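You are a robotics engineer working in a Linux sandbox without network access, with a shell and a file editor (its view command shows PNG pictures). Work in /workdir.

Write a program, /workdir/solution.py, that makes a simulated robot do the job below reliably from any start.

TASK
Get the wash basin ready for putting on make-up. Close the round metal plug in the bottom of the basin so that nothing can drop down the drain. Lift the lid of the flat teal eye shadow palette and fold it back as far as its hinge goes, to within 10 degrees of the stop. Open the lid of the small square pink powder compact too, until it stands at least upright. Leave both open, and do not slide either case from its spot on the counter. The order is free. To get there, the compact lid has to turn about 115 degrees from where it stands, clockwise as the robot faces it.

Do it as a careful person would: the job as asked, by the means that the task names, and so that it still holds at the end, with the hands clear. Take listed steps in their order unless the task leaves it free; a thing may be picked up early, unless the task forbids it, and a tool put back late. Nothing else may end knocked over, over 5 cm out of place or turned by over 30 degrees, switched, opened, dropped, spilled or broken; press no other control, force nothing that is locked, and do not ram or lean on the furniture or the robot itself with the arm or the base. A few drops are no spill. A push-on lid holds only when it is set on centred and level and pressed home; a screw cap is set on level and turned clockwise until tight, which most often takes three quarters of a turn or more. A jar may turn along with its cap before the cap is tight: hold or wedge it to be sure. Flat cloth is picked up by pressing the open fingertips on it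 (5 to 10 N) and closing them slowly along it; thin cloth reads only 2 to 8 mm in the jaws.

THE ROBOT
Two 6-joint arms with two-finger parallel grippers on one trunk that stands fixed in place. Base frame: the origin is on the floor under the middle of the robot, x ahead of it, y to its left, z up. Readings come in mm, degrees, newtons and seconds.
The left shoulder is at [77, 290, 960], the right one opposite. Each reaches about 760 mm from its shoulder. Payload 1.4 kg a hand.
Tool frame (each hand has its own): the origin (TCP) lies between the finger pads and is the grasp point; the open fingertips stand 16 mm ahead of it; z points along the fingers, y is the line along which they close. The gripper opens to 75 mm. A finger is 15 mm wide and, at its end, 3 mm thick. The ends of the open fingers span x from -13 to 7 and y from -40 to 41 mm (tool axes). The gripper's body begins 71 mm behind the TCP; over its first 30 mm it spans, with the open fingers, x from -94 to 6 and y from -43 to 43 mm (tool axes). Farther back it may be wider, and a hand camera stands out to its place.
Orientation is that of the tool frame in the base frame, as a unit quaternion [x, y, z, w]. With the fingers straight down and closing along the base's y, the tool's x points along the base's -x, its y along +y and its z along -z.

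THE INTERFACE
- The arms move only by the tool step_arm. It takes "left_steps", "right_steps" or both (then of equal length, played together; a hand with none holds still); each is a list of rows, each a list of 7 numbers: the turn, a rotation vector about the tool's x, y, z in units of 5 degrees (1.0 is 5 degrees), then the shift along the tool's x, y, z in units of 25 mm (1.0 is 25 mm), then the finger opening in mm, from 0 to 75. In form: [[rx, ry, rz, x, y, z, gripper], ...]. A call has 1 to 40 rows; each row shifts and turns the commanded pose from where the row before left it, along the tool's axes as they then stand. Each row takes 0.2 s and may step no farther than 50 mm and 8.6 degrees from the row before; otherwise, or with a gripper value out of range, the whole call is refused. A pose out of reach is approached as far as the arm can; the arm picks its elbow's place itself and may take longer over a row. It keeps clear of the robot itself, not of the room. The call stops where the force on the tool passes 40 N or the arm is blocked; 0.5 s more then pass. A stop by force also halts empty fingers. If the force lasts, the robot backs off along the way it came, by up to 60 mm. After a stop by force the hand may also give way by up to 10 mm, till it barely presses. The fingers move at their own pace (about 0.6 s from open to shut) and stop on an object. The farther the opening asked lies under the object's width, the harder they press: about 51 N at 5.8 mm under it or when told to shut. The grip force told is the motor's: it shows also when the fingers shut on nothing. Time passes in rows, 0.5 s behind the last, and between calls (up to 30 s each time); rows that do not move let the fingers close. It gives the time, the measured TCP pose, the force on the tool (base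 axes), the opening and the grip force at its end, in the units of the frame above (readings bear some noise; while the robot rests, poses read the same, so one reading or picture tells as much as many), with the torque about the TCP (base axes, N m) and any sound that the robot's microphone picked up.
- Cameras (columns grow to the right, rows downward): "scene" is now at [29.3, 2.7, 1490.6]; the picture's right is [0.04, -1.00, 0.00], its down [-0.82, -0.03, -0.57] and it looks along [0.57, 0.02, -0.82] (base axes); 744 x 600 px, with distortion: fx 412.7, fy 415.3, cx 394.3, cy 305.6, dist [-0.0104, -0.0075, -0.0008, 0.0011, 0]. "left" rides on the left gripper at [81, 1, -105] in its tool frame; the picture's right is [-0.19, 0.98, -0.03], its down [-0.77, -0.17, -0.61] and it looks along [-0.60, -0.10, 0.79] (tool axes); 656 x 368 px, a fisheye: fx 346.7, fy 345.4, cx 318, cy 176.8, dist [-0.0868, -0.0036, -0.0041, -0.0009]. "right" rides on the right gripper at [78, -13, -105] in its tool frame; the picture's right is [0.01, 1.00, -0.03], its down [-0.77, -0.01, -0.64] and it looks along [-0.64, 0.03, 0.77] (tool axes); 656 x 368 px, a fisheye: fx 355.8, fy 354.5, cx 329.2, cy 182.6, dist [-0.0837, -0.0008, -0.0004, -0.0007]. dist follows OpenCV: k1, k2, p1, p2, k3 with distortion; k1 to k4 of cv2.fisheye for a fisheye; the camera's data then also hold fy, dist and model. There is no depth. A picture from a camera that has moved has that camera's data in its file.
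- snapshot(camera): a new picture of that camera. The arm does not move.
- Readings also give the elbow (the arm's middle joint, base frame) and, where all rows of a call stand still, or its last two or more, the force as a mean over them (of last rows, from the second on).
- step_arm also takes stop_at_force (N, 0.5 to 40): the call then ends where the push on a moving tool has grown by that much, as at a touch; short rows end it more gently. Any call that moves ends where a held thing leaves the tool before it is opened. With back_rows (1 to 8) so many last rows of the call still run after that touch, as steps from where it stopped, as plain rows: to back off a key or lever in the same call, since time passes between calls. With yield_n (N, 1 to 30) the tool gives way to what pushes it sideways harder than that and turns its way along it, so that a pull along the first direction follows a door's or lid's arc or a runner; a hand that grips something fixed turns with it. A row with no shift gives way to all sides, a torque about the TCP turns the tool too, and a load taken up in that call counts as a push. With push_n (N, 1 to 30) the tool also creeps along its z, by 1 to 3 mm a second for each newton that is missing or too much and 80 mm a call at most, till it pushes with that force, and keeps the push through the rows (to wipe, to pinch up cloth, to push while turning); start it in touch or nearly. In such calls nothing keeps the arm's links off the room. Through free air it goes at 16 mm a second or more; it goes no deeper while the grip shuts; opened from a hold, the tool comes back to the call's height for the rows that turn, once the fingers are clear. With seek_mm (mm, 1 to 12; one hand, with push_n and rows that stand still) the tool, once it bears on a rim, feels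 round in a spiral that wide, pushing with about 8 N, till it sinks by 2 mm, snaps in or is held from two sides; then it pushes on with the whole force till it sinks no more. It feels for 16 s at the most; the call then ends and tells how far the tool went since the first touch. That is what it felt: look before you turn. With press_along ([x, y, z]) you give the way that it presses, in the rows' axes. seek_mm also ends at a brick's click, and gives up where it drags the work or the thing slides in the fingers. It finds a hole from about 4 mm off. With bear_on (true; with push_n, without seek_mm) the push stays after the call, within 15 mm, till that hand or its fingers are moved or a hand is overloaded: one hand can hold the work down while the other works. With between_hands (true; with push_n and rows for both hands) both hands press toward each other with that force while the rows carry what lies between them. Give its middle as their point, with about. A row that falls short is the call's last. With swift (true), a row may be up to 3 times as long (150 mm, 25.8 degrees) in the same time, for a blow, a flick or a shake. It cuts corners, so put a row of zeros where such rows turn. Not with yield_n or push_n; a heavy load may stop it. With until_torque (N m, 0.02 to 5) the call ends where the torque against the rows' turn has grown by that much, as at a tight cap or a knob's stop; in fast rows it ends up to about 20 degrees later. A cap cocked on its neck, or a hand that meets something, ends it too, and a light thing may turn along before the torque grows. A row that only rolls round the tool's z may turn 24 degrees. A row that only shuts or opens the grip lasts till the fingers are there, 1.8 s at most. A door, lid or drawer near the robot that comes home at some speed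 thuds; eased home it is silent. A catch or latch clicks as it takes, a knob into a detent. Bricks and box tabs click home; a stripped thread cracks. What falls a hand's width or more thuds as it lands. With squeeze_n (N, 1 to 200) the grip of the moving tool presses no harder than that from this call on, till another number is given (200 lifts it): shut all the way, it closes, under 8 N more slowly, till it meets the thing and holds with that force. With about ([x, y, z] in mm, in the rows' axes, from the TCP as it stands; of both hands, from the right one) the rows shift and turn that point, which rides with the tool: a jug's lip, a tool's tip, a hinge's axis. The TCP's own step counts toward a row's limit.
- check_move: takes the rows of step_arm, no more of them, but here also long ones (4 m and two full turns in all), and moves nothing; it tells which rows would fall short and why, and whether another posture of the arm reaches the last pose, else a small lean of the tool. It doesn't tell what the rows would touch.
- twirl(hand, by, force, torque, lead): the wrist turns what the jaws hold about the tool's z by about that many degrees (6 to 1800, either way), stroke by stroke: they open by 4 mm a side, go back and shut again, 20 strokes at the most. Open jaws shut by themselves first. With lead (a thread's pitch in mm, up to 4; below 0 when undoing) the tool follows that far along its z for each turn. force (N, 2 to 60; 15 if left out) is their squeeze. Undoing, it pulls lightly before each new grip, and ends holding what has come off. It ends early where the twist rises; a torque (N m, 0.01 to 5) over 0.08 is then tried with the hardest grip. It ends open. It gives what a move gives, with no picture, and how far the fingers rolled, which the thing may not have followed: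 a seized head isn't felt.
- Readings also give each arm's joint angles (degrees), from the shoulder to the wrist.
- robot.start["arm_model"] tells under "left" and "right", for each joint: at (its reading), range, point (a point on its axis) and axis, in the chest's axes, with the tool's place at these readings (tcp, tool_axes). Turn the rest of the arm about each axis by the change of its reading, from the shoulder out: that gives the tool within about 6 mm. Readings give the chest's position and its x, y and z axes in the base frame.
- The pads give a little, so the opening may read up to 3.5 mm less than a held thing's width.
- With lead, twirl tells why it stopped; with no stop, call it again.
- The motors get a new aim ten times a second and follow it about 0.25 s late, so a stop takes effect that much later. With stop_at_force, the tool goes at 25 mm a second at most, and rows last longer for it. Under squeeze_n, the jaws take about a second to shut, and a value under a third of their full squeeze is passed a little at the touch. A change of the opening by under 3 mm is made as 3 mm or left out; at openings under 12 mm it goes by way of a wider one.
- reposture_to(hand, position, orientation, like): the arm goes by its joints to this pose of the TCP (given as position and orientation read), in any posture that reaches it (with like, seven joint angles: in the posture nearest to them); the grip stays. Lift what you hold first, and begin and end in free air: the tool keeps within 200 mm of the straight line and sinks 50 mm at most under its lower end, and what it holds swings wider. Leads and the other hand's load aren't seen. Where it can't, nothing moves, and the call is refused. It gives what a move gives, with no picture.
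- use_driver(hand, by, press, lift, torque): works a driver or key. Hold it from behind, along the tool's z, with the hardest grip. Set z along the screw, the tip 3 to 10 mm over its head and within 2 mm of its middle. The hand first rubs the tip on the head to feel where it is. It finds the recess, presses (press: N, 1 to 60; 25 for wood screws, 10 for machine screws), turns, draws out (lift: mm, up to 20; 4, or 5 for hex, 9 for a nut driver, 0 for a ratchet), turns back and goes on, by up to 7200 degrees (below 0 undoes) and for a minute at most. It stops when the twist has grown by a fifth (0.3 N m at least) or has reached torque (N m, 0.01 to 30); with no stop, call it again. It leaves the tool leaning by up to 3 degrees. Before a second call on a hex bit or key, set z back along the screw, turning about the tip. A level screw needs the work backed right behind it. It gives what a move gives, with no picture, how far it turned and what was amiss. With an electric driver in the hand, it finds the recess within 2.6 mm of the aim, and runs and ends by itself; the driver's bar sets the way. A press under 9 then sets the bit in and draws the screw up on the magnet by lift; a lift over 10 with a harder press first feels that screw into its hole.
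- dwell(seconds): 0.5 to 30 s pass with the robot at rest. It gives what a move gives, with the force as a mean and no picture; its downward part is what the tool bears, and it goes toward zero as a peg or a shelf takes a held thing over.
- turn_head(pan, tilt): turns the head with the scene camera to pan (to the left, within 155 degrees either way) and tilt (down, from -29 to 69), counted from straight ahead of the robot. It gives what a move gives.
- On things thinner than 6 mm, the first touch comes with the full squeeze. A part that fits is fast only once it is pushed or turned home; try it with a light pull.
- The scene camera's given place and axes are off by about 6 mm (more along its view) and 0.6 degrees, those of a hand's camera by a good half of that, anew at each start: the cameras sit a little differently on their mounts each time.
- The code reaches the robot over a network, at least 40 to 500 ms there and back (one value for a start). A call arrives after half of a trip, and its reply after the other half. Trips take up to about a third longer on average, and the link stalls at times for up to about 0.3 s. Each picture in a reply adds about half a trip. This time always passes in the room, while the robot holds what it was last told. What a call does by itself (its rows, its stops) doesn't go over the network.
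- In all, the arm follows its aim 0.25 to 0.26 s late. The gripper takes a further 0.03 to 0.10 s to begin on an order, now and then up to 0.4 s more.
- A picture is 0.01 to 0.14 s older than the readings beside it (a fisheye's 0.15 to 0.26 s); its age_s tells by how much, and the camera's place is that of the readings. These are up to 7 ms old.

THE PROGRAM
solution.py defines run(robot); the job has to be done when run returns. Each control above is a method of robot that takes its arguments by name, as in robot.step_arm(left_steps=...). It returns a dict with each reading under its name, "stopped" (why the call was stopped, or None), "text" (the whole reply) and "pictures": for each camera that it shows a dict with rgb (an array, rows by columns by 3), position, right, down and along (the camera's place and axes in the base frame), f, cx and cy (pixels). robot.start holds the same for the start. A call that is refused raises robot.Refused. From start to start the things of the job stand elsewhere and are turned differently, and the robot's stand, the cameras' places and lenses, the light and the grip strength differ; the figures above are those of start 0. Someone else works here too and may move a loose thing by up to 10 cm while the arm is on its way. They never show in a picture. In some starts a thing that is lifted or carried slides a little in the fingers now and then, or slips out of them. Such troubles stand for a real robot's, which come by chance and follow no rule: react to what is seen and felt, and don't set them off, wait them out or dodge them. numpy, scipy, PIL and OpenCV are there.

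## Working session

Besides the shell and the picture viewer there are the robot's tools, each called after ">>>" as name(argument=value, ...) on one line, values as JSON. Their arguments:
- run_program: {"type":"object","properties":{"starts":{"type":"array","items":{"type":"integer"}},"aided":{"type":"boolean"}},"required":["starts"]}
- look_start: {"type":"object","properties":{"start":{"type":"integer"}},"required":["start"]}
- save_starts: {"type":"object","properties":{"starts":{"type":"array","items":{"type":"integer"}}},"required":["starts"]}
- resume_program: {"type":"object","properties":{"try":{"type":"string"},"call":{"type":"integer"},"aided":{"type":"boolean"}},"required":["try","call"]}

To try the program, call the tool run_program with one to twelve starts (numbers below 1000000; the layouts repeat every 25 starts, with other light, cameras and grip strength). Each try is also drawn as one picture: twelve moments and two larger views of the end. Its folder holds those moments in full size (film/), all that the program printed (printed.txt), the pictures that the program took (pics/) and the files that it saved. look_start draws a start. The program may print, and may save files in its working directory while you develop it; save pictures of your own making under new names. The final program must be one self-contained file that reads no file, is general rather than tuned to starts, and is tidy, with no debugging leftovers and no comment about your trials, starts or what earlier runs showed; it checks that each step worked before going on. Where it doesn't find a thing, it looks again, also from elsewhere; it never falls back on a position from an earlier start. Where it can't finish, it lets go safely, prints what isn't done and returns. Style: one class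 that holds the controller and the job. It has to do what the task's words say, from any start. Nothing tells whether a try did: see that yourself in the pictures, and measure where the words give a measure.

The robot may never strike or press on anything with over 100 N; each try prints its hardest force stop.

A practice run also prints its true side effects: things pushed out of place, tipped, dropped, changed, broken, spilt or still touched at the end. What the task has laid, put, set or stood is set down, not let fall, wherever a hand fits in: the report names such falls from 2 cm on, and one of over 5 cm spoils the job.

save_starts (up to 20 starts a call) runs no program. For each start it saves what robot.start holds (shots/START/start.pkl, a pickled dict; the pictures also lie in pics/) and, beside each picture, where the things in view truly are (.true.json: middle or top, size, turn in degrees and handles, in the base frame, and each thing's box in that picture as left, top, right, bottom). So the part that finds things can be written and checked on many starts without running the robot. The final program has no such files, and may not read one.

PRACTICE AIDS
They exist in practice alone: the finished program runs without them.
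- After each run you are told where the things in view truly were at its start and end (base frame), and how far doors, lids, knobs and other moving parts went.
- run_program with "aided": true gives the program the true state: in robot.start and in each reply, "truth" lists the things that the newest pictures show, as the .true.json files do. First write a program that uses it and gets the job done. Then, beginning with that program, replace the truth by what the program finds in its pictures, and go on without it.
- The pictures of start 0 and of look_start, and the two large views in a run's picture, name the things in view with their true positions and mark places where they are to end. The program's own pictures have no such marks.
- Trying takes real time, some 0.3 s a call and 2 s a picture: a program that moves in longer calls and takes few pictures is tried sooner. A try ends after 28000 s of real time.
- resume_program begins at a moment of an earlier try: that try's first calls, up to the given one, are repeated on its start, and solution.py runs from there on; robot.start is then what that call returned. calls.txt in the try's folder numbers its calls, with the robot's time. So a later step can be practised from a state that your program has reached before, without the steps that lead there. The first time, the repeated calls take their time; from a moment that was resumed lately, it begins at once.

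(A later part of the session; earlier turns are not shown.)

View /workdir/runs/130_start368/film.png

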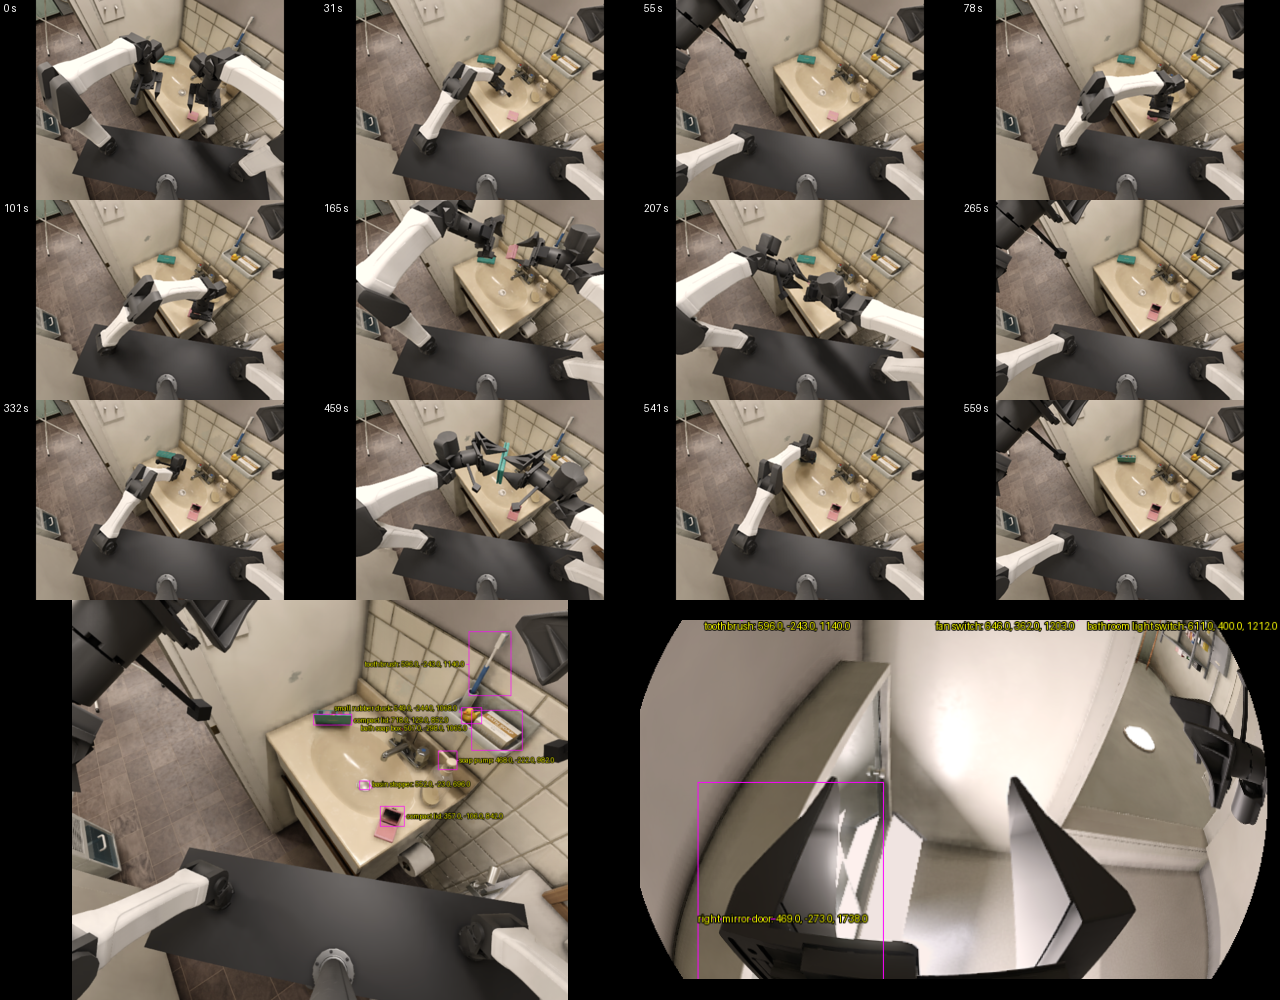

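>>> run_program(starts=[369,370,371,372,373,374,375,376,377,378,379,380])

```text
start 369: the program ran to its end; ended at 681 s after 364 calls; force stops 0; side effects: none; picture: runs/131_start369/film.png
truly, at the start (base frame, mm): basin stopper middle [610.0, -15.0, 696.0], slid to 14.0 (shut 0.0, open 14.0); compact lid middle [673.0, 304.0, 809.0], turned to -0.0 degrees (shut 0.0, open 115.0); compact lid middle [383.0, -98.0, 808.0], turned to -0.0 degrees (shut 0.0, open 115.0); powder compact middle [383.0, -97.0, 799.0], turned 43.0 degrees; soap pump middle [528.0, -220.0, 968.0], slid to -0.0 (shut 0.0, open 12.0); soap bottle middle [525.0, -227.0, 870.0], turned -141.0 degrees; bath soap box middle [571.0, -291.0, 1050.0], turned -136.0 degrees; tip-out tray middle [497.0, 157.0, 660.0], turned to -0.0 degrees (shut 0.0, open 40.0); small rubber duck middle [612.0, -237.0, 1054.0], turned -166.0 degrees; toothbrush middle [659.0, -234.0, 1125.0], turned -46.0 degrees; cold basin tap middle [657.0, -183.0, 842.0], turned to 0.0 degrees (shut 0.0, open 120.0); eye shadow palette middle [673.0, 304.0, 799.0], turned 144.0 degrees
truly, at the end (base frame, mm): basin stopper middle [610.0, -15.0, 682.0], slid to 0.0 (shut 0.0, open 14.0); compact lid middle [643.0, 258.0, 837.0], turned to 114.9 degrees (shut 0.0, open 115.0); compact lid middle [356.0, -73.0, 827.0], turned to 114.9 degrees (shut 0.0, open 115.0); toothbrush middle [659.0, -234.0, 1125.0], turned -46.0 degrees; bath soap box middle [571.0, -291.0, 1050.0], turned -136.0 degrees; bathroom light switch middle [658.0, 409.0, 1198.0], turned to 50.0 degrees (shut 0.0, open 50.0); small rubber duck middle [612.0, -237.0, 1054.0], turned -166.0 degrees; fan switch middle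 [694.0, 372.0, 1189.0], turned to -0.0 degrees (shut 0.0, open 50.0); right mirror door middle [533.0, -268.0, 1723.0], slid to 0.0 (shut 0.0, open 225.0); soap pump middle [528.0, -220.0, 968.0], slid to -0.0 (shut 0.0, open 12.0)
truly, parts that move: basin stopper slides from 0 (shut) to 14 (open) mm: 14 at the start, -0 to 14 on the way, 0 at the end; compact lid turns from 0 (shut) to 115 (open) degrees: -0 at the start, -0 to -0 on the way, -0 at the end; compact lid turns from 0 (shut) to 115 (open) degrees: -0 at the start, -0 to -0 on the way, 0 at the end; soap pump slides from 0 (shut) to 12 (open) mm: -0 at the start, -0 to -0 on the way, -0 at the end; tip-out tray turns from 0 (shut) to 40 (open) degrees: -0 at the start, -0 to -0 on the way, -0 at the end; cold basin tap turns from 0 (shut) to 120 (open) degrees: 0 at the start, 0 to 0 on the way, 0 at the end; body lotion pump slides from 0 (shut) to 12 (open) mm: -0 at the start, -0 to -0 on the way, -0 at the end; bathroom light switch turns from 0 (shut) to 50 (open) degrees: 50 at the start, 50 to 50 on the way, 50 at the end
Trying again, as the palette has slipped from a hand.
Trying again, as the palette has slipped from a hand.

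start 370: the program ran to its end; ended at 549 s after 329 calls; force stops 0; side effects: none; picture: runs/131_start370/film.png
truly, at the start (base frame, mm): basin stopper middle [558.0, -75.0, 695.0], slid to 14.0 (shut 0.0, open 14.0); compact lid middle [651.0, 222.0, 808.0], turned to -0.0 degrees (shut 0.0, open 115.0); compact lid middle [282.0, -99.0, 806.0], turned to -0.0 degrees (shut 0.0, open 115.0); soap pump middle [473.0, -282.0, 967.0], slid to -0.0 (shut 0.0, open 12.0); bath soap box middle [509.0, -349.0, 1049.0], turned -138.0 degrees; soap bottle middle [467.0, -286.0, 869.0], turned -173.0 degrees; sprayer trigger middle [232.0, -472.0, 679.0], turned to -0.0 degrees (shut 0.0, open 9.0); bidet sprayer middle [263.0, -492.0, 659.0], turned 132.0 degrees; framed picture middle [111.0, -728.0, 915.0], turned -138.0 degrees; small rubber duck middle [551.0, -296.0, 1053.0], turned -168.0 degrees; powder compact middle [282.0, -100.0, 797.0], turned 129.0 degrees; body lotion bottle middle [68.0, -667.0, 834.0], turned -150.0 degrees; flush lever middle [108.0, -474.0, 679.0], turned to -0.0 degrees (shut 0.0, open 32.0); tip-out tray middle [452.0, 101.0, 659.0], turned to -0.0 degrees (shut 0.0, open 40.0); toothbrush middle [599.0, -296.0, 1124.0], turned -48.0 degrees; tank lid middle [53.0, -676.0, 733.0], turned 132.0 degrees
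truly, at the end (base frame, mm): basin stopper middle [558.0, -75.0, 681.0], slid to 0.0 (shut 0.0, open 14.0); compact lid middle [650.0, 168.0, 837.0], turned to 114.9 degrees (shut 0.0, open 115.0); compact lid middle [258.0, -123.0, 825.0], turned to 114.8 degrees (shut 0.0, open 115.0); bathroom light switch middle [623.0, 347.0, 1197.0], turned to 50.0 degrees (shut 0.0, open 50.0); fan switch middle [658.0, 308.0, 1188.0], turned to -0.0 degrees (shut 0.0, open 50.0); toothbrush middle [599.0, -296.0, 1124.0], turned -48.0 degrees; bath soap box middle [509.0, -349.0, 1049.0], turned -138.0 degrees; right mirror door middle [471.0, -324.0, 1722.0], slid to 0.0 (shut 0.0, open 225.0); small rubber duck middle [551.0, -296.0, 1053.0], turned -168.0 degrees; soap pump middle [473.0, -282.0, 967.0], slid to -0.0 (shut 0.0, open 12.0)
truly, parts that move: basin stopper slides from 0 (shut) to 14 (open) mm: 14 at the start, -0 to 14 on the way, 0 at the end; compact lid turns from 0 (shut) to 115 (open) degrees: -0 at the start, -0 to -0 on the way, -0 at the end; compact lid turns from 0 (shut) to 115 (open) degrees: -0 at the start, -0 to -0 on the way, -0 at the end; soap pump slides from 0 (shut) to 12 (open) mm: -0 at the start, -0 to -0 on the way, -0 at the end; sprayer trigger turns from 0 (shut) to 9 (open) degrees: -0 at the start, -0 to -0 on the way, -0 at the end; flush lever turns from 0 (shut) to 32 (open) degrees: -0 at the start, -0 to -0 on the way, -0 at the end; tip-out tray turns from 0 (shut) to 40 (open) degrees: -0 at the start, -0 to -0 on the way, -0 at the end; bathroom light switch turns from 0 (shut) to 50 (open) degrees: 50 at the start, 50 to 50 on the way, 50 at the end

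start 371: the program ran to its end; ended at 621 s after 382 calls; force stops 0; side effects: none; picture: runs/131_start371/film.png
truly, at the start (base frame, mm): basin stopper middle [555.0, 357.0, 699.0], slid to 14.0 (shut 0.0, open 14.0); compact lid middle [491.0, 619.0, 813.0], turned to -0.0 degrees (shut 0.0, open 115.0); compact lid middle [351.0, 160.0, 811.0], turned to -0.0 degrees (shut 0.0, open 115.0); powder compact middle [350.0, 160.0, 802.0], turned 10.0 degrees; fan switch middle [370.0, 707.0, 1192.0], turned to -0.0 degrees (shut 0.0, open 50.0); bathroom light switch middle [318.0, 712.0, 1201.0], turned to 50.0 degrees (shut 0.0, open 50.0); eye shadow palette middle [491.0, 618.0, 804.0], turned 122.0 degrees; tip-out tray middle [358.0, 416.0, 663.0], turned to -0.0 degrees (shut 0.0, open 40.0); soap pump middle [660.0, 174.0, 971.0], slid to -0.0 (shut 0.0, open 12.0); soap bottle middle [659.0, 166.0, 874.0], turned -125.0 degrees; flush lever middle [493.0, -241.0, 683.0], turned to -0.0 degrees (shut 0.0, open 32.0)
truly, at the end (base frame, mm): basin stopper middle [555.0, 357.0, 685.0], slid to -0.0 (shut 0.0, open 14.0); compact lid middle [450.0, 594.0, 843.0], turned to 105.9 degrees (shut 0.0, open 115.0); compact lid middle [343.0, 202.0, 832.0], turned to 114.9 degrees (shut 0.0, open 115.0)
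truly, parts that move: basin stopper slides from 0 (shut) to 14 (open) mm: 14 at the start, -0 to 14 on the way, -0 at the end; compact lid turns from 0 (shut) to 115 (open) degrees: -0 at the start, -0 to -0 on the way, -0 at the end; compact lid turns from 0 (shut) to 115 (open) degrees: -0 at the start, -0 to 114.9 on the way, 114.9 at the end; fan switch turns from 0 (shut) to 50 (open) degrees: -0 at the start, -0 to -0 on the way, -0 at the end; bathroom light switch turns from 0 (shut) to 50 (open) degrees: 50 at the start, 50 to 50 on the way, 50 at the end; tip-out tray turns from 0 (shut) to 40 (open) degrees: -0 at the start, -0 to -0 on the way, -0 at the end; soap pump slides from 0 (shut) to 12 (open) mm: -0 at the start, -0 to -0 on the way, -0 at the end; flush lever turns from 0 (shut) to 32 (open) degrees: -0 at the start, -0 to -0 on the way, -0 at the end
Trying again, as the right hand has missed the palette.
Trying again: opening the palette, as the palette is out of the fingers' reach.
Trying again: opening the palette, as the palette is out of the fingers' reach.
Not done: opening the palette, as the palette is out of the fingers' reach.

start 372: the program ran to its end; ended at 562 s after 330 calls; force stops 0; side effects: none; picture: runs/131_start372/film.png
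truly, at the start (base frame, mm): basin stopper middle [503.0, 380.0, 700.0], slid to 14.0 (shut 0.0, open 14.0); compact lid middle [483.0, 661.0, 813.0], turned to -0.0 degrees (shut 0.0, open 115.0); compact lid middle [385.0, 143.0, 813.0], turned to -0.0 degrees (shut 0.0, open 115.0); powder compact middle [386.0, 143.0, 803.0], turned -124.0 degrees; tip-out tray middle [303.0, 427.0, 664.0], turned to -0.0 degrees (shut 0.0, open 40.0); soap pump middle [628.0, 188.0, 971.0], slid to -0.0 (shut 0.0, open 12.0); small rubber duck middle [657.0, 221.0, 1057.0], turned -122.0 degrees; soap bottle middle [634.0, 184.0, 874.0], turned -58.0 degrees; cold basin tap middle [653.0, 291.0, 846.0], turned to 0.0 degrees (shut 0.0, open 120.0); drain lift rod middle [672.0, 345.0, 868.0], slid to -0.0 (shut 0.0, open 20.0); hot basin tap middle [657.0, 401.0, 846.0], turned to 0.0 degrees (shut 0.0, open 120.0); bath soap box middle [666.0, 153.0, 1054.0], turned -92.0 degrees; toothbrush middle [690.0, 256.0, 1129.0], turned -2.0 degrees; eye shadow palette middle [483.0, 661.0, 803.0], turned -171.0 degrees; flush lever middle [476.0, -221.0, 684.0], turned to -0.0 degrees (shut 0.0, open 32.0)
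truly, at the end (base frame, mm): basin stopper middle [503.0, 380.0, 686.0], slid to 0.0 (shut 0.0, open 14.0); compact lid middle [493.0, 609.0, 841.0], turned to 115.0 degrees (shut 0.0, open 115.0); compact lid middle [424.0, 117.0, 834.0], turned to 115.0 degrees (shut 0.0, open 115.0); toothbrush middle [690.0, 256.0, 1129.0], turned -2.0 degrees; small rubber duck middle [657.0, 221.0, 1057.0], turned -122.0 degrees; bath soap box middle [666.0, 153.0, 1054.0], turned -92.0 degrees
truly, parts that move: basin stopper slides from 0 (shut) to 14 (open) mm: 14 at the start, -0 to 14 on the way, 0 at the end; compact lid turns from 0 (shut) to 115 (open) degrees: -0 at the start, -0 to -0 on the way, -0 at the end; compact lid turns from 0 (shut) to 115 (open) degrees: -0 at the start, -0 to -0 on the way, -0 at the end; tip-out tray turns from 0 (shut) to 40 (open) degrees: -0 at the start, -0 to -0 on the way, -0 at the end; soap pump slides from 0 (shut) to 12 (open) mm: -0 at the start, -0 to -0 on the way, -0 at the end; cold basin tap turns from 0 (shut) to 120 (open) degrees: 0 at the start, 0 to 0 on the way, 0 at the end; drain lift rod slides from 0 (shut) to 20 (open) mm: -0 at the start, -0 to 20 on the way, 20 at the end; hot basin tap turns from 0 (shut) to 120 (open) degrees: 0 at the start, 0 to 0 on the way, 0 at the end

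start 373: the program ran to its end; ended at 548 s after 338 calls; force stops 0; side effects: none; picture: runs/131_start373/film.png
truly, at the start (base frame, mm): basin stopper middle [700.0, 42.0, 709.0], slid to 14.0 (shut 0.0, open 14.0); compact lid middle [638.0, 289.0, 824.0], turned to -0.0 degrees (shut 0.0, open 115.0); compact lid middle [705.0, -204.0, 821.0], turned to -0.0 degrees (shut 0.0, open 115.0); bathroom light switch middle [456.0, 392.0, 1211.0], turned to 50.0 degrees (shut 0.0, open 50.0); fan switch middle [508.0, 388.0, 1201.0], turned to -0.0 degrees (shut 0.0, open 50.0); tip-out tray middle [501.0, 97.0, 673.0], turned to -0.0 degrees (shut 0.0, open 40.0); eye shadow palette middle [639.0, 289.0, 814.0], turned -72.0 degrees
truly, at the end (base frame, mm): basin stopper middle [700.0, 42.0, 695.0], slid to -0.0 (shut 0.0, open 14.0); compact lid middle [613.0, 271.0, 824.0], turned to -0.0 degrees (shut 0.0, open 115.0); compact lid middle [719.0, -168.0, 845.0], turned to 102.4 degrees (shut 0.0, open 115.0); bathroom light switch middle [456.0, 392.0, 1211.0], turned to 50.0 degrees (shut 0.0, open 50.0); fan switch middle [508.0, 388.0, 1201.0], turned to -0.0 degrees (shut 0.0, open 50.0)
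truly, parts that move: basin stopper slides from 0 (shut) to 14 (open) mm: 14 at the start, -0 to 14 on the way, -0 at the end; compact lid turns from 0 (shut) to 115 (open) degrees: -0 at the start, -0 to -0 on the way, -0 at the end; compact lid turns from 0 (shut) to 115 (open) degrees: -0 at the start, -0 to -0 on the way, -0 at the end; bathroom light switch turns from 0 (shut) to 50 (open) degrees: 50 at the start, 50 to 50 on the way, 50 at the end; fan switch turns from 0 (shut) to 50 (open) degrees: -0 at the start, -0 to -0 on the way, -0 at the end; tip-out tray turns from 0 (shut) to 40 (open) degrees: -0 at the start, -0 to -0 on the way, -0 at the end; hot basin tap turns from 0 (shut) to 120 (open) degrees: 0 at the start, 0 to 0 on the way, 0 at the end; cold basin tap turns from 0 (shut) to 120 (open) degrees: 0 at the start, 0 to 0 on the way, 0 at the end
Not done: opening the palette, as the wide open jaws don't go over the palette.

start 374: the program ran to its end; ended at 565 s after 337 calls; force stops 0; side effects: none; picture: runs/131_start374/film.png
truly, at the start (base frame, mm): basin stopper middle [623.0, -31.0, 706.0], slid to 14.0 (shut 0.0, open 14.0); compact lid middle [371.0, -82.0, 819.0], turned to -0.0 degrees (shut 0.0, open 115.0); powder compact middle [371.0, -82.0, 809.0], turned 7.0 degrees; soap pump middle [565.0, -241.0, 978.0], slid to -0.0 (shut 0.0, open 12.0); tip-out tray middle [490.0, 127.0, 670.0], turned to -0.0 degrees (shut 0.0, open 40.0); soap bottle middle [563.0, -248.0, 880.0], turned -134.0 degrees; small rubber duck middle [650.0, -251.0, 1064.0], turned -159.0 degrees; bath soap box middle [617.0, -310.0, 1060.0], turned -129.0 degrees
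truly, at the end (base frame, mm): basin stopper middle [623.0, -31.0, 692.0], slid to 0.0 (shut 0.0, open 14.0); compact lid middle [722.0, 175.0, 848.0], turned to 114.9 degrees (shut 0.0, open 115.0); compact lid middle [358.0, -38.0, 841.0], turned to 114.9 degrees (shut 0.0, open 115.0); bathroom light switch middle [620.0, 396.0, 1208.0], turned to 50.0 degrees (shut 0.0, open 50.0); fan switch middle [661.0, 363.0, 1199.0], turned to -0.0 degrees (shut 0.0, open 50.0); toothbrush middle [697.0, -243.0, 1135.0], turned -39.0 degrees; bath soap box middle [617.0, -310.0, 1060.0], turned -129.0 degrees; small rubber duck middle [650.0, -251.0, 1064.0], turned -159.0 degrees; soap pump middle [565.0, -241.0, 978.0], slid to -0.0 (shut 0.0, open 12.0)
truly, parts that move: basin stopper slides from 0 (shut) to 14 (open) mm: 14 at the start, -0 to 14 on the way, 0 at the end; compact lid turns from 0 (shut) to 115 (open) degrees: -0 at the start, -0 to -0 on the way, -0 at the end; soap pump slides from 0 (shut) to 12 (open) mm: -0 at the start, -0 to -0 on the way, -0 at the end; tip-out tray turns from 0 (shut) to 40 (open) degrees: -0 at the start, -0 to -0 on the way, -0 at the end; bathroom light switch turns from 0 (shut) to 50 (open) degrees: 50 at the start, 50 to 50 on the way, 50 at the end; fan switch turns from 0 (shut) to 50 (open) degrees: -0 at the start, -0 to -0 on the way, -0 at the end; compact lid turns from 0 (shut) to 115 (open) degrees: -0 at the start, -0 to -0 on the way, -0 at the end; compact lid turns from 0 (shut) to 115 (open) degrees: -0 at the start, -0 to -0 on the way, -0 at the end
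Trying again, as the right camera has lost the palette.

start 375: the program ran to its end; ended at 544 s after 321 calls; force stops 0; side effects: none; picture: runs/131_start375/film.png
truly, at the start (base frame, mm): basin stopper middle [588.0, -122.0, 700.0], slid to 14.0 (shut 0.0, open 14.0); compact lid middle [731.0, 101.0, 814.0], turned to -0.0 degrees (shut 0.0, open 115.0); compact lid middle [321.0, -78.0, 814.0], turned to -0.0 degrees (shut 0.0, open 115.0); powder compact middle [321.0, -77.0, 803.0], turned 6.0 degrees; soap pump middle [504.0, -322.0, 972.0], slid to -0.0 (shut 0.0, open 12.0); soap bottle middle [500.0, -328.0, 875.0], turned -155.0 degrees; bath soap box middle [526.0, -393.0, 1054.0], turned -141.0 degrees; small rubber duck middle [571.0, -343.0, 1058.0], turned -171.0 degrees; cold basin tap middle [621.0, -293.0, 846.0], turned to 0.0 degrees (shut 0.0, open 120.0); tip-out tray middle [490.0, 59.0, 664.0], turned to -0.0 degrees (shut 0.0, open 40.0); toothbrush middle [619.0, -344.0, 1129.0], turned -51.0 degrees
truly, at the end (base frame, mm): basin stopper middle [588.0, -122.0, 686.0], slid to 0.0 (shut 0.0, open 14.0); compact lid middle [757.0, 53.0, 842.0], turned to 115.0 degrees (shut 0.0, open 115.0); compact lid middle [316.0, -26.0, 836.0], turned to 115.0 degrees (shut 0.0, open 115.0); toothbrush middle [619.0, -344.0, 1129.0], turned -51.0 degrees; bathroom light switch middle [672.0, 297.0, 1202.0], turned to 50.0 degrees (shut 0.0, open 50.0); small rubber duck middle [571.0, -343.0, 1058.0], turned -171.0 degrees; bath soap box middle [526.0, -393.0, 1054.0], turned -141.0 degrees; fan switch middle [705.0, 257.0, 1193.0], turned to -0.0 degrees (shut 0.0, open 50.0); right mirror door middle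 [490.0, -367.0, 1728.0], slid to 0.0 (shut 0.0, open 225.0); soap pump middle [504.0, -322.0, 972.0], slid to -0.0 (shut 0.0, open 12.0)
truly, parts that move: basin stopper slides from 0 (shut) to 14 (open) mm: 14 at the start, -0 to 14 on the way, 0 at the end; compact lid turns from 0 (shut) to 115 (open) degrees: -0 at the start, -0 to -0 on the way, -0 at the end; compact lid turns from 0 (shut) to 115 (open) degrees: -0 at the start, -0 to -0 on the way, -0 at the end; soap pump slides from 0 (shut) to 12 (open) mm: -0 at the start, -0 to -0 on the way, -0 at the end; cold basin tap turns from 0 (shut) to 120 (open) degrees: 0 at the start, 0 to 0 on the way, 0 at the end; tip-out tray turns from 0 (shut) to 40 (open) degrees: -0 at the start, -0 to -0 on the way, -0 at the end; bathroom light switch turns from 0 (shut) to 50 (open) degrees: 50 at the start, 50 to 50 on the way, 50 at the end; fan switch turns from 0 (shut) to 50 (open) degrees: -0 at the start, -0 to -0 on the way, -0 at the end

start 376: the program ran to its end; ended at 563 s after 307 calls; force stops 0; side effects: none; picture: runs/131_start376/film.png
truly, at the start (base frame, mm): basin stopper middle [518.0, 348.0, 702.0], slid to 14.0 (shut 0.0, open 14.0); compact lid middle [343.0, 608.0, 815.0], turned to -0.0 degrees (shut 0.0, open 115.0); compact lid middle [339.0, 135.0, 815.0], turned to -0.0 degrees (shut 0.0, open 115.0); powder compact middle [339.0, 135.0, 805.0], turned -154.0 degrees; tip-out tray middle [318.0, 396.0, 666.0], turned to -0.0 degrees (shut 0.0, open 40.0); eye shadow palette middle [343.0, 608.0, 805.0], turned 125.0 degrees; soap pump middle [608.0, 135.0, 974.0], slid to -0.0 (shut 0.0, open 12.0); soap bottle middle [603.0, 129.0, 877.0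], turned -161.0 degrees; bathroom light switch middle [263.0, 690.0, 1204.0], turned to 50.0 degrees (shut 0.0, open 50.0); fan switch middle [315.0, 688.0, 1195.0], turned to -0.0 degrees (shut 0.0, open 50.0); bath soap box middle [679.0, 120.0, 1056.0], turned -93.0 degrees; small rubber duck middle [671.0, 187.0, 1060.0], turned -123.0 degrees; flush lever middle [486.0, -252.0, 686.0], turned to -0.0 degrees (shut 0.0, open 32.0)
truly, at the end (base frame, mm): basin stopper middle [518.0, 348.0, 688.0], slid to 0.0 (shut 0.0, open 14.0); compact lid middle [301.0, 579.0, 843.0], turned to 114.9 degrees (shut 0.0, open 115.0); compact lid middle [357.0, 94.0, 836.0], turned to 114.8 degrees (shut 0.0, open 115.0); toothbrush middle [704.0, 222.0, 1131.0], turned -3.0 degrees; small rubber duck middle [671.0, 187.0, 1060.0], turned -123.0 degrees
truly, parts that move: basin stopper slides from 0 (shut) to 14 (open) mm: 14 at the start, -0 to 14 on the way, 0 at the end; compact lid turns from 0 (shut) to 115 (open) degrees: -0 at the start, -0 to -0 on the way, -0 at the end; compact lid turns from 0 (shut) to 115 (open) degrees: -0 at the start, -0 to -0 on the way, -0 at the end; tip-out tray turns from 0 (shut) to 40 (open) degrees: -0 at the start, -0 to -0 on the way, -0 at the end; soap pump slides from 0 (shut) to 12 (open) mm: -0 at the start, -0 to -0 on the way, -0 at the end; bathroom light switch turns from 0 (shut) to 50 (open) degrees: 50 at the start, 50 to 50 on the way, 50 at the end; fan switch turns from 0 (shut) to 50 (open) degrees: -0 at the start, -0 to -0 on the way, -0 at the end; flush lever turns from 0 (shut) to 32 (open) degrees: -0 at the start, -0 to -0 on the way, -0 at the end

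start 377: the program ran to its end; ended at 524 s after 335 calls; force stops 0; side effects: none; picture: runs/131_start377/film.png
truly, at the start (base frame, mm): basin stopper middle [694.0, 193.0, 711.0], slid to 14.0 (shut 0.0, open 14.0); compact lid middle [591.0, 437.0, 824.0], turned to -0.0 degrees (shut 0.0, open 115.0); compact lid middle [527.0, -69.0, 824.0], turned to -0.0 degrees (shut 0.0, open 115.0); powder compact middle [527.0, -69.0, 814.0], turned 74.0 degrees; bathroom light switch middle [392.0, 496.0, 1213.0], turned to 50.0 degrees (shut 0.0, open 50.0); fan switch middle [444.0, 501.0, 1204.0], turned to -0.0 degrees (shut 0.0, open 50.0); tip-out tray middle [489.0, 213.0, 675.0], turned to -0.0 degrees (shut 0.0, open 40.0); eye shadow palette middle [592.0, 436.0, 815.0], turned -127.0 degrees
truly, at the end (base frame, mm): basin stopper middle [694.0, 193.0, 697.0], slid to 0.0 (shut 0.0, open 14.0); compact lid middle [635.0, 415.0, 852.0], turned to 114.9 degrees (shut 0.0, open 115.0); compact lid middle [484.0, -57.0, 845.0], turned to 114.8 degrees (shut 0.0, open 115.0); bathroom light switch middle [392.0, 496.0, 1213.0], turned to 50.0 degrees (shut 0.0, open 50.0); fan switch middle [444.0, 501.0, 1204.0], turned to -0.0 degrees (shut 0.0, open 50.0)
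truly, parts that move: basin stopper slides from 0 (shut) to 14 (open) mm: 14 at the start, -0 to 14 on the way, 0 at the end; compact lid turns from 0 (shut) to 115 (open) degrees: -0 at the start, -0 to -0 on the way, -0 at the end; compact lid turns from 0 (shut) to 115 (open) degrees: -0 at the start, -0 to -0 on the way, -0 at the end; bathroom light switch turns from 0 (shut) to 50 (open) degrees: 50 at the start, 50 to 50 on the way, 50 at the end; fan switch turns from 0 (shut) to 50 (open) degrees: -0 at the start, -0 to -0 on the way, -0 at the end; tip-out tray turns from 0 (shut) to 40 (open) degrees: -0 at the start, -0 to -0 on the way, -0 at the end; compact lid turns from 0 (shut) to 115 (open) degrees: -0 at the start, -0 to -0 on the way, -0 at the end; hot basin tap turns from 0 (shut) to 120 (open) degrees: 0 at the start, 0 to 0 on the way, 0 at the end

start 378: the program ran to its end; ended at 787 s after 454 calls; force stops 0; side effects: none; picture: runs/131_start378/film.png
truly, at the start (base frame, mm): basin stopper middle [691.0, -33.0, 695.0], slid to 14.0 (shut 0.0, open 14.0); compact lid middle [635.0, 243.0, 810.0], turned to -0.0 degrees (shut 0.0, open 115.0); compact lid middle [493.0, -217.0, 809.0], turned to -0.0 degrees (shut 0.0, open 115.0); powder compact middle [494.0, -217.0, 799.0], turned -104.0 degrees; bathroom light switch middle [436.0, 309.0, 1198.0], turned to 50.0 degrees (shut 0.0, open 50.0); fan switch middle [488.0, 307.0, 1188.0], turned to -0.0 degrees (shut 0.0, open 50.0); tip-out tray middle [491.0, 15.0, 660.0], turned to -0.0 degrees (shut 0.0, open 40.0); eye shadow palette middle [636.0, 243.0, 800.0], turned -82.0 degrees
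truly, at the end (base frame, mm): basin stopper middle [691.0, -33.0, 681.0], slid to 0.0 (shut 0.0, open 14.0); compact lid middle [699.0, 243.0, 838.0], turned to 112.7 degrees (shut 0.0, open 115.0); compact lid middle [526.0, -223.0, 834.0], turned to 101.7 degrees (shut 0.0, open 115.0); bathroom light switch middle [436.0, 309.0, 1198.0], turned to 50.0 degrees (shut 0.0, open 50.0); fan switch middle [488.0, 307.0, 1188.0], turned to -0.0 degrees (shut 0.0, open 50.0)
truly, parts that move: basin stopper slides from 0 (shut) to 14 (open) mm: 14 at the start, -0 to 14 on the way, 0 at the end; compact lid turns from 0 (shut) to 115 (open) degrees: -0 at the start, -0 to -0 on the way, -0 at the end; compact lid turns from 0 (shut) to 115 (open) degrees: -0 at the start, -0 to -0 on the way, -0 at the end; bathroom light switch turns from 0 (shut) to 50 (open) degrees: 50 at the start, 50 to 50 on the way, 50 at the end; fan switch turns from 0 (shut) to 50 (open) degrees: -0 at the start, -0 to -0 on the way, -0 at the end; tip-out tray turns from 0 (shut) to 40 (open) degrees: -0 at the start, -0 to -0 on the way, -0 at the end; compact lid turns from 0 (shut) to 115 (open) degrees: -0 at the start, -0 to -0 on the way, -0 at the end; hot basin tap turns from 0 (shut) to 120 (open) degrees: 0 at the start, 0 to 0 on the way, 0 at the end

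start 379: the program ran to its end; ended at 681 s after 359 calls; force stops 0; side effects: none; picture: runs/131_start379/film.png
truly, at the start (base frame, mm): basin stopper middle [586.0, -1.0, 710.0], slid to 14.0 (shut 0.0, open 14.0); compact lid middle [631.0, 307.0, 824.0], turned to -0.0 degrees (shut 0.0, open 115.0); compact lid middle [320.0, -63.0, 822.0], turned to -0.0 degrees (shut 0.0, open 115.0); framed picture middle [230.0, -708.0, 930.0], turned -130.0 degrees; body lotion bottle middle [179.0, -653.0, 849.0], turned -142.0 degrees; sprayer trigger middle [316.0, -438.0, 695.0], turned to -0.0 degrees (shut 0.0, open 9.0); bidet sprayer middle [349.0, -453.0, 674.0], turned 140.0 degrees; flush lever middle [193.0, -456.0, 695.0], turned to -0.0 degrees (shut 0.0, open 32.0); bath soap box middle [573.0, -279.0, 1065.0], turned -130.0 degrees; soap pump middle [527.0, -197.0, 982.0], slid to -0.0 (shut 0.0, open 12.0); powder compact middle [320.0, -62.0, 813.0], turned -5.0 degrees; soap bottle middle [524.0, -204.0, 885.0], turned -150.0 degrees; tip-out tray middle [458.0, 160.0, 675.0], turned to -0.0 degrees (shut 0.0, open 40.0); eye shadow palette middle [631.0, 307.0, 814.0], turned 149.0 degrees; tank lid middle [166.0, -664.0, 748.0], turned 140.0 degrees; small rubber duck middle [609.0, -221.0, 1068.0], turned -160.0 degrees
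truly, at the end (base frame, mm): basin stopper middle [586.0, -1.0, 696.0], slid to -0.0 (shut 0.0, open 14.0); compact lid middle [602.0, 257.0, 853.0], turned to 115.0 degrees (shut 0.0, open 115.0); compact lid middle [321.0, -27.0, 842.0], turned to 115.0 degrees (shut 0.0, open 115.0); bathroom light switch middle [594.0, 426.0, 1212.0], turned to 50.0 degrees (shut 0.0, open 50.0); toothbrush middle [656.0, -214.0, 1140.0], turned -40.0 degrees; fan switch middle [634.0, 392.0, 1203.0], turned to -0.0 degrees (shut 0.0, open 50.0); bath soap box middle [573.0, -279.0, 1065.0], turned -130.0 degrees; small rubber duck middle [609.0, -221.0, 1068.0], turned -160.0 degrees; soap pump middle [527.0, -197.0, 982.0], slid to -0.0 (shut 0.0, open 12.0); right mirror door middle [533.0, -259.0, 1738.0], slid to 0.0 (shut 0.0, open 225.0)
truly, parts that move: basin stopper slides from 0 (shut) to 14 (open) mm: 14 at the start, -0 to 14 on the way, -0 at the end; compact lid turns from 0 (shut) to 115 (open) degrees: -0 at the start, -0 to -0 on the way, -0 at the end; compact lid turns from 0 (shut) to 115 (open) degrees: -0 at the start, -0 to -0 on the way, -0 at the end; sprayer trigger turns from 0 (shut) to 9 (open) degrees: -0 at the start, -0 to -0 on the way, -0 at the end; flush lever turns from 0 (shut) to 32 (open) degrees: -0 at the start, -0 to -0 on the way, -0 at the end; soap pump slides from 0 (shut) to 12 (open) mm: -0 at the start, -0 to -0 on the way, -0 at the end; tip-out tray turns from 0 (shut) to 40 (open) degrees: -0 at the start, -0 to -0 on the way, -0 at the end; bathroom light switch turns from 0 (shut) to 50 (open) degrees: 50 at the start, 50 to 50 on the way, 50 at the end
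Trying again, as the compact has slipped from a hand.
Trying again, as the left arm was stopped on its way.
Trying again, as the left arm is in something's way.
Trying again, as the left camera has lost the palette.
Trying again, as the lid doesn't stand as expected.

start 380: the program ran to its end; ended at 679 s after 328 calls; force stops 0; side effects: none; picture: runs/131_start380/film.png
truly, at the start (base frame, mm): basin stopper middle [613.0, -42.0, 701.0], slid to 14.0 (shut 0.0, open 14.0); compact lid middle [751.0, 192.0, 816.0], turned to -0.0 degrees (shut 0.0, open 115.0); compact lid middle [317.0, -75.0, 814.0], turned to -0.0 degrees (shut 0.0, open 115.0); powder compact middle [318.0, -75.0, 805.0], turned -54.0 degrees; soap pump middle [585.0, -295.0, 973.0], slid to -0.0 (shut 0.0, open 12.0); soap bottle middle [580.0, -300.0, 876.0], turned -169.0 degrees; bath soap box middle [588.0, -319.0, 1056.0], turned -133.0 degrees; small rubber duck middle [626.0, -263.0, 1059.0], turned -163.0 degrees; cold basin tap middle [669.0, -207.0, 847.0], turned to 0.0 degrees (shut 0.0, open 120.0); tip-out tray middle [492.0, 125.0, 666.0], turned to -0.0 degrees (shut 0.0, open 40.0); toothbrush middle [673.0, -258.0, 1131.0], turned -43.0 degrees
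truly, at the end (base frame, mm): basin stopper middle [613.0, -42.0, 687.0], slid to -0.0 (shut 0.0, open 14.0); compact lid middle [792.0, 172.0, 844.0], turned to 114.9 degrees (shut 0.0, open 115.0); compact lid middle [356.0, -49.0, 836.0], turned to 114.9 degrees (shut 0.0, open 115.0); bathroom light switch middle [640.0, 385.0, 1204.0], turned to 50.0 degrees (shut 0.0, open 50.0); toothbrush middle [673.0, -258.0, 1131.0], turned -43.0 degrees; fan switch middle [678.0, 349.0, 1194.0], turned to -0.0 degrees (shut 0.0, open 50.0); bath soap box middle [588.0, -319.0, 1056.0], turned -133.0 degrees; small rubber duck middle [626.0, -263.0, 1059.0], turned -163.0 degrees; right mirror door middle [549.0, -297.0, 1729.0], slid to 0.0 (shut 0.0, open 225.0)
truly, parts that move: basin stopper slides from 0 (shut) to 14 (open) mm: 14 at the start, -0 to 14 on the way, -0 at the end; compact lid turns from 0 (shut) to 115 (open) degrees: -0 at the start, -0 to -0 on the way, -0 at the end; compact lid turns from 0 (shut) to 115 (open) degrees: -0 at the start, -0 to -0 on the way, -0 at the end; soap pump slides from 0 (shut) to 12 (open) mm: -0 at the start, -0 to -0 on the way, -0 at the end; cold basin tap turns from 0 (shut) to 120 (open) degrees: 0 at the start, 0 to 0 on the way, 0 at the end; tip-out tray turns from 0 (shut) to 40 (open) degrees: -0 at the start, -0 to -0 on the way, -0 at the end; bathroom light switch turns from 0 (shut) to 50 (open) degrees: 50 at the start, 50 to 50 on the way, 50 at the end; fan switch turns from 0 (shut) to 50 (open) degrees: -0 at the start, -0 to -0 on the way, -0 at the end
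```

```bash
cd /workdir && for s in 369 370 371 372 373 374 375 376 377 378 379 380; do echo "== $s"; cat runs/131_start$s/printed.txt | cut -c1-220; done
```

```text
== 369
Trying again, as the palette has slipped from a hand.
Trying again, as the palette has slipped from a hand.
== 370
== 371
Trying again, as the right hand has missed the palette.
Trying again: opening the palette, as the palette is out of the fingers' reach.
Trying again: opening the palette, as the palette is out of the fingers' reach.
Not done: opening the palette, as the palette is out of the fingers' reach.
== 372
== 373
Not done: opening the palette, as the wide open jaws don't go over the palette.
== 374
Trying again, as the right camera has lost the palette.
== 375
== 376
== 377
== 378
== 379
Trying again, as the compact has slipped from a hand.
Trying again, as the left arm was stopped on its way.
Trying again, as the left arm is in something's way.
Trying again, as the left camera has lost the palette.
Trying again, as the lid doesn't stand as expected.
== 380
```

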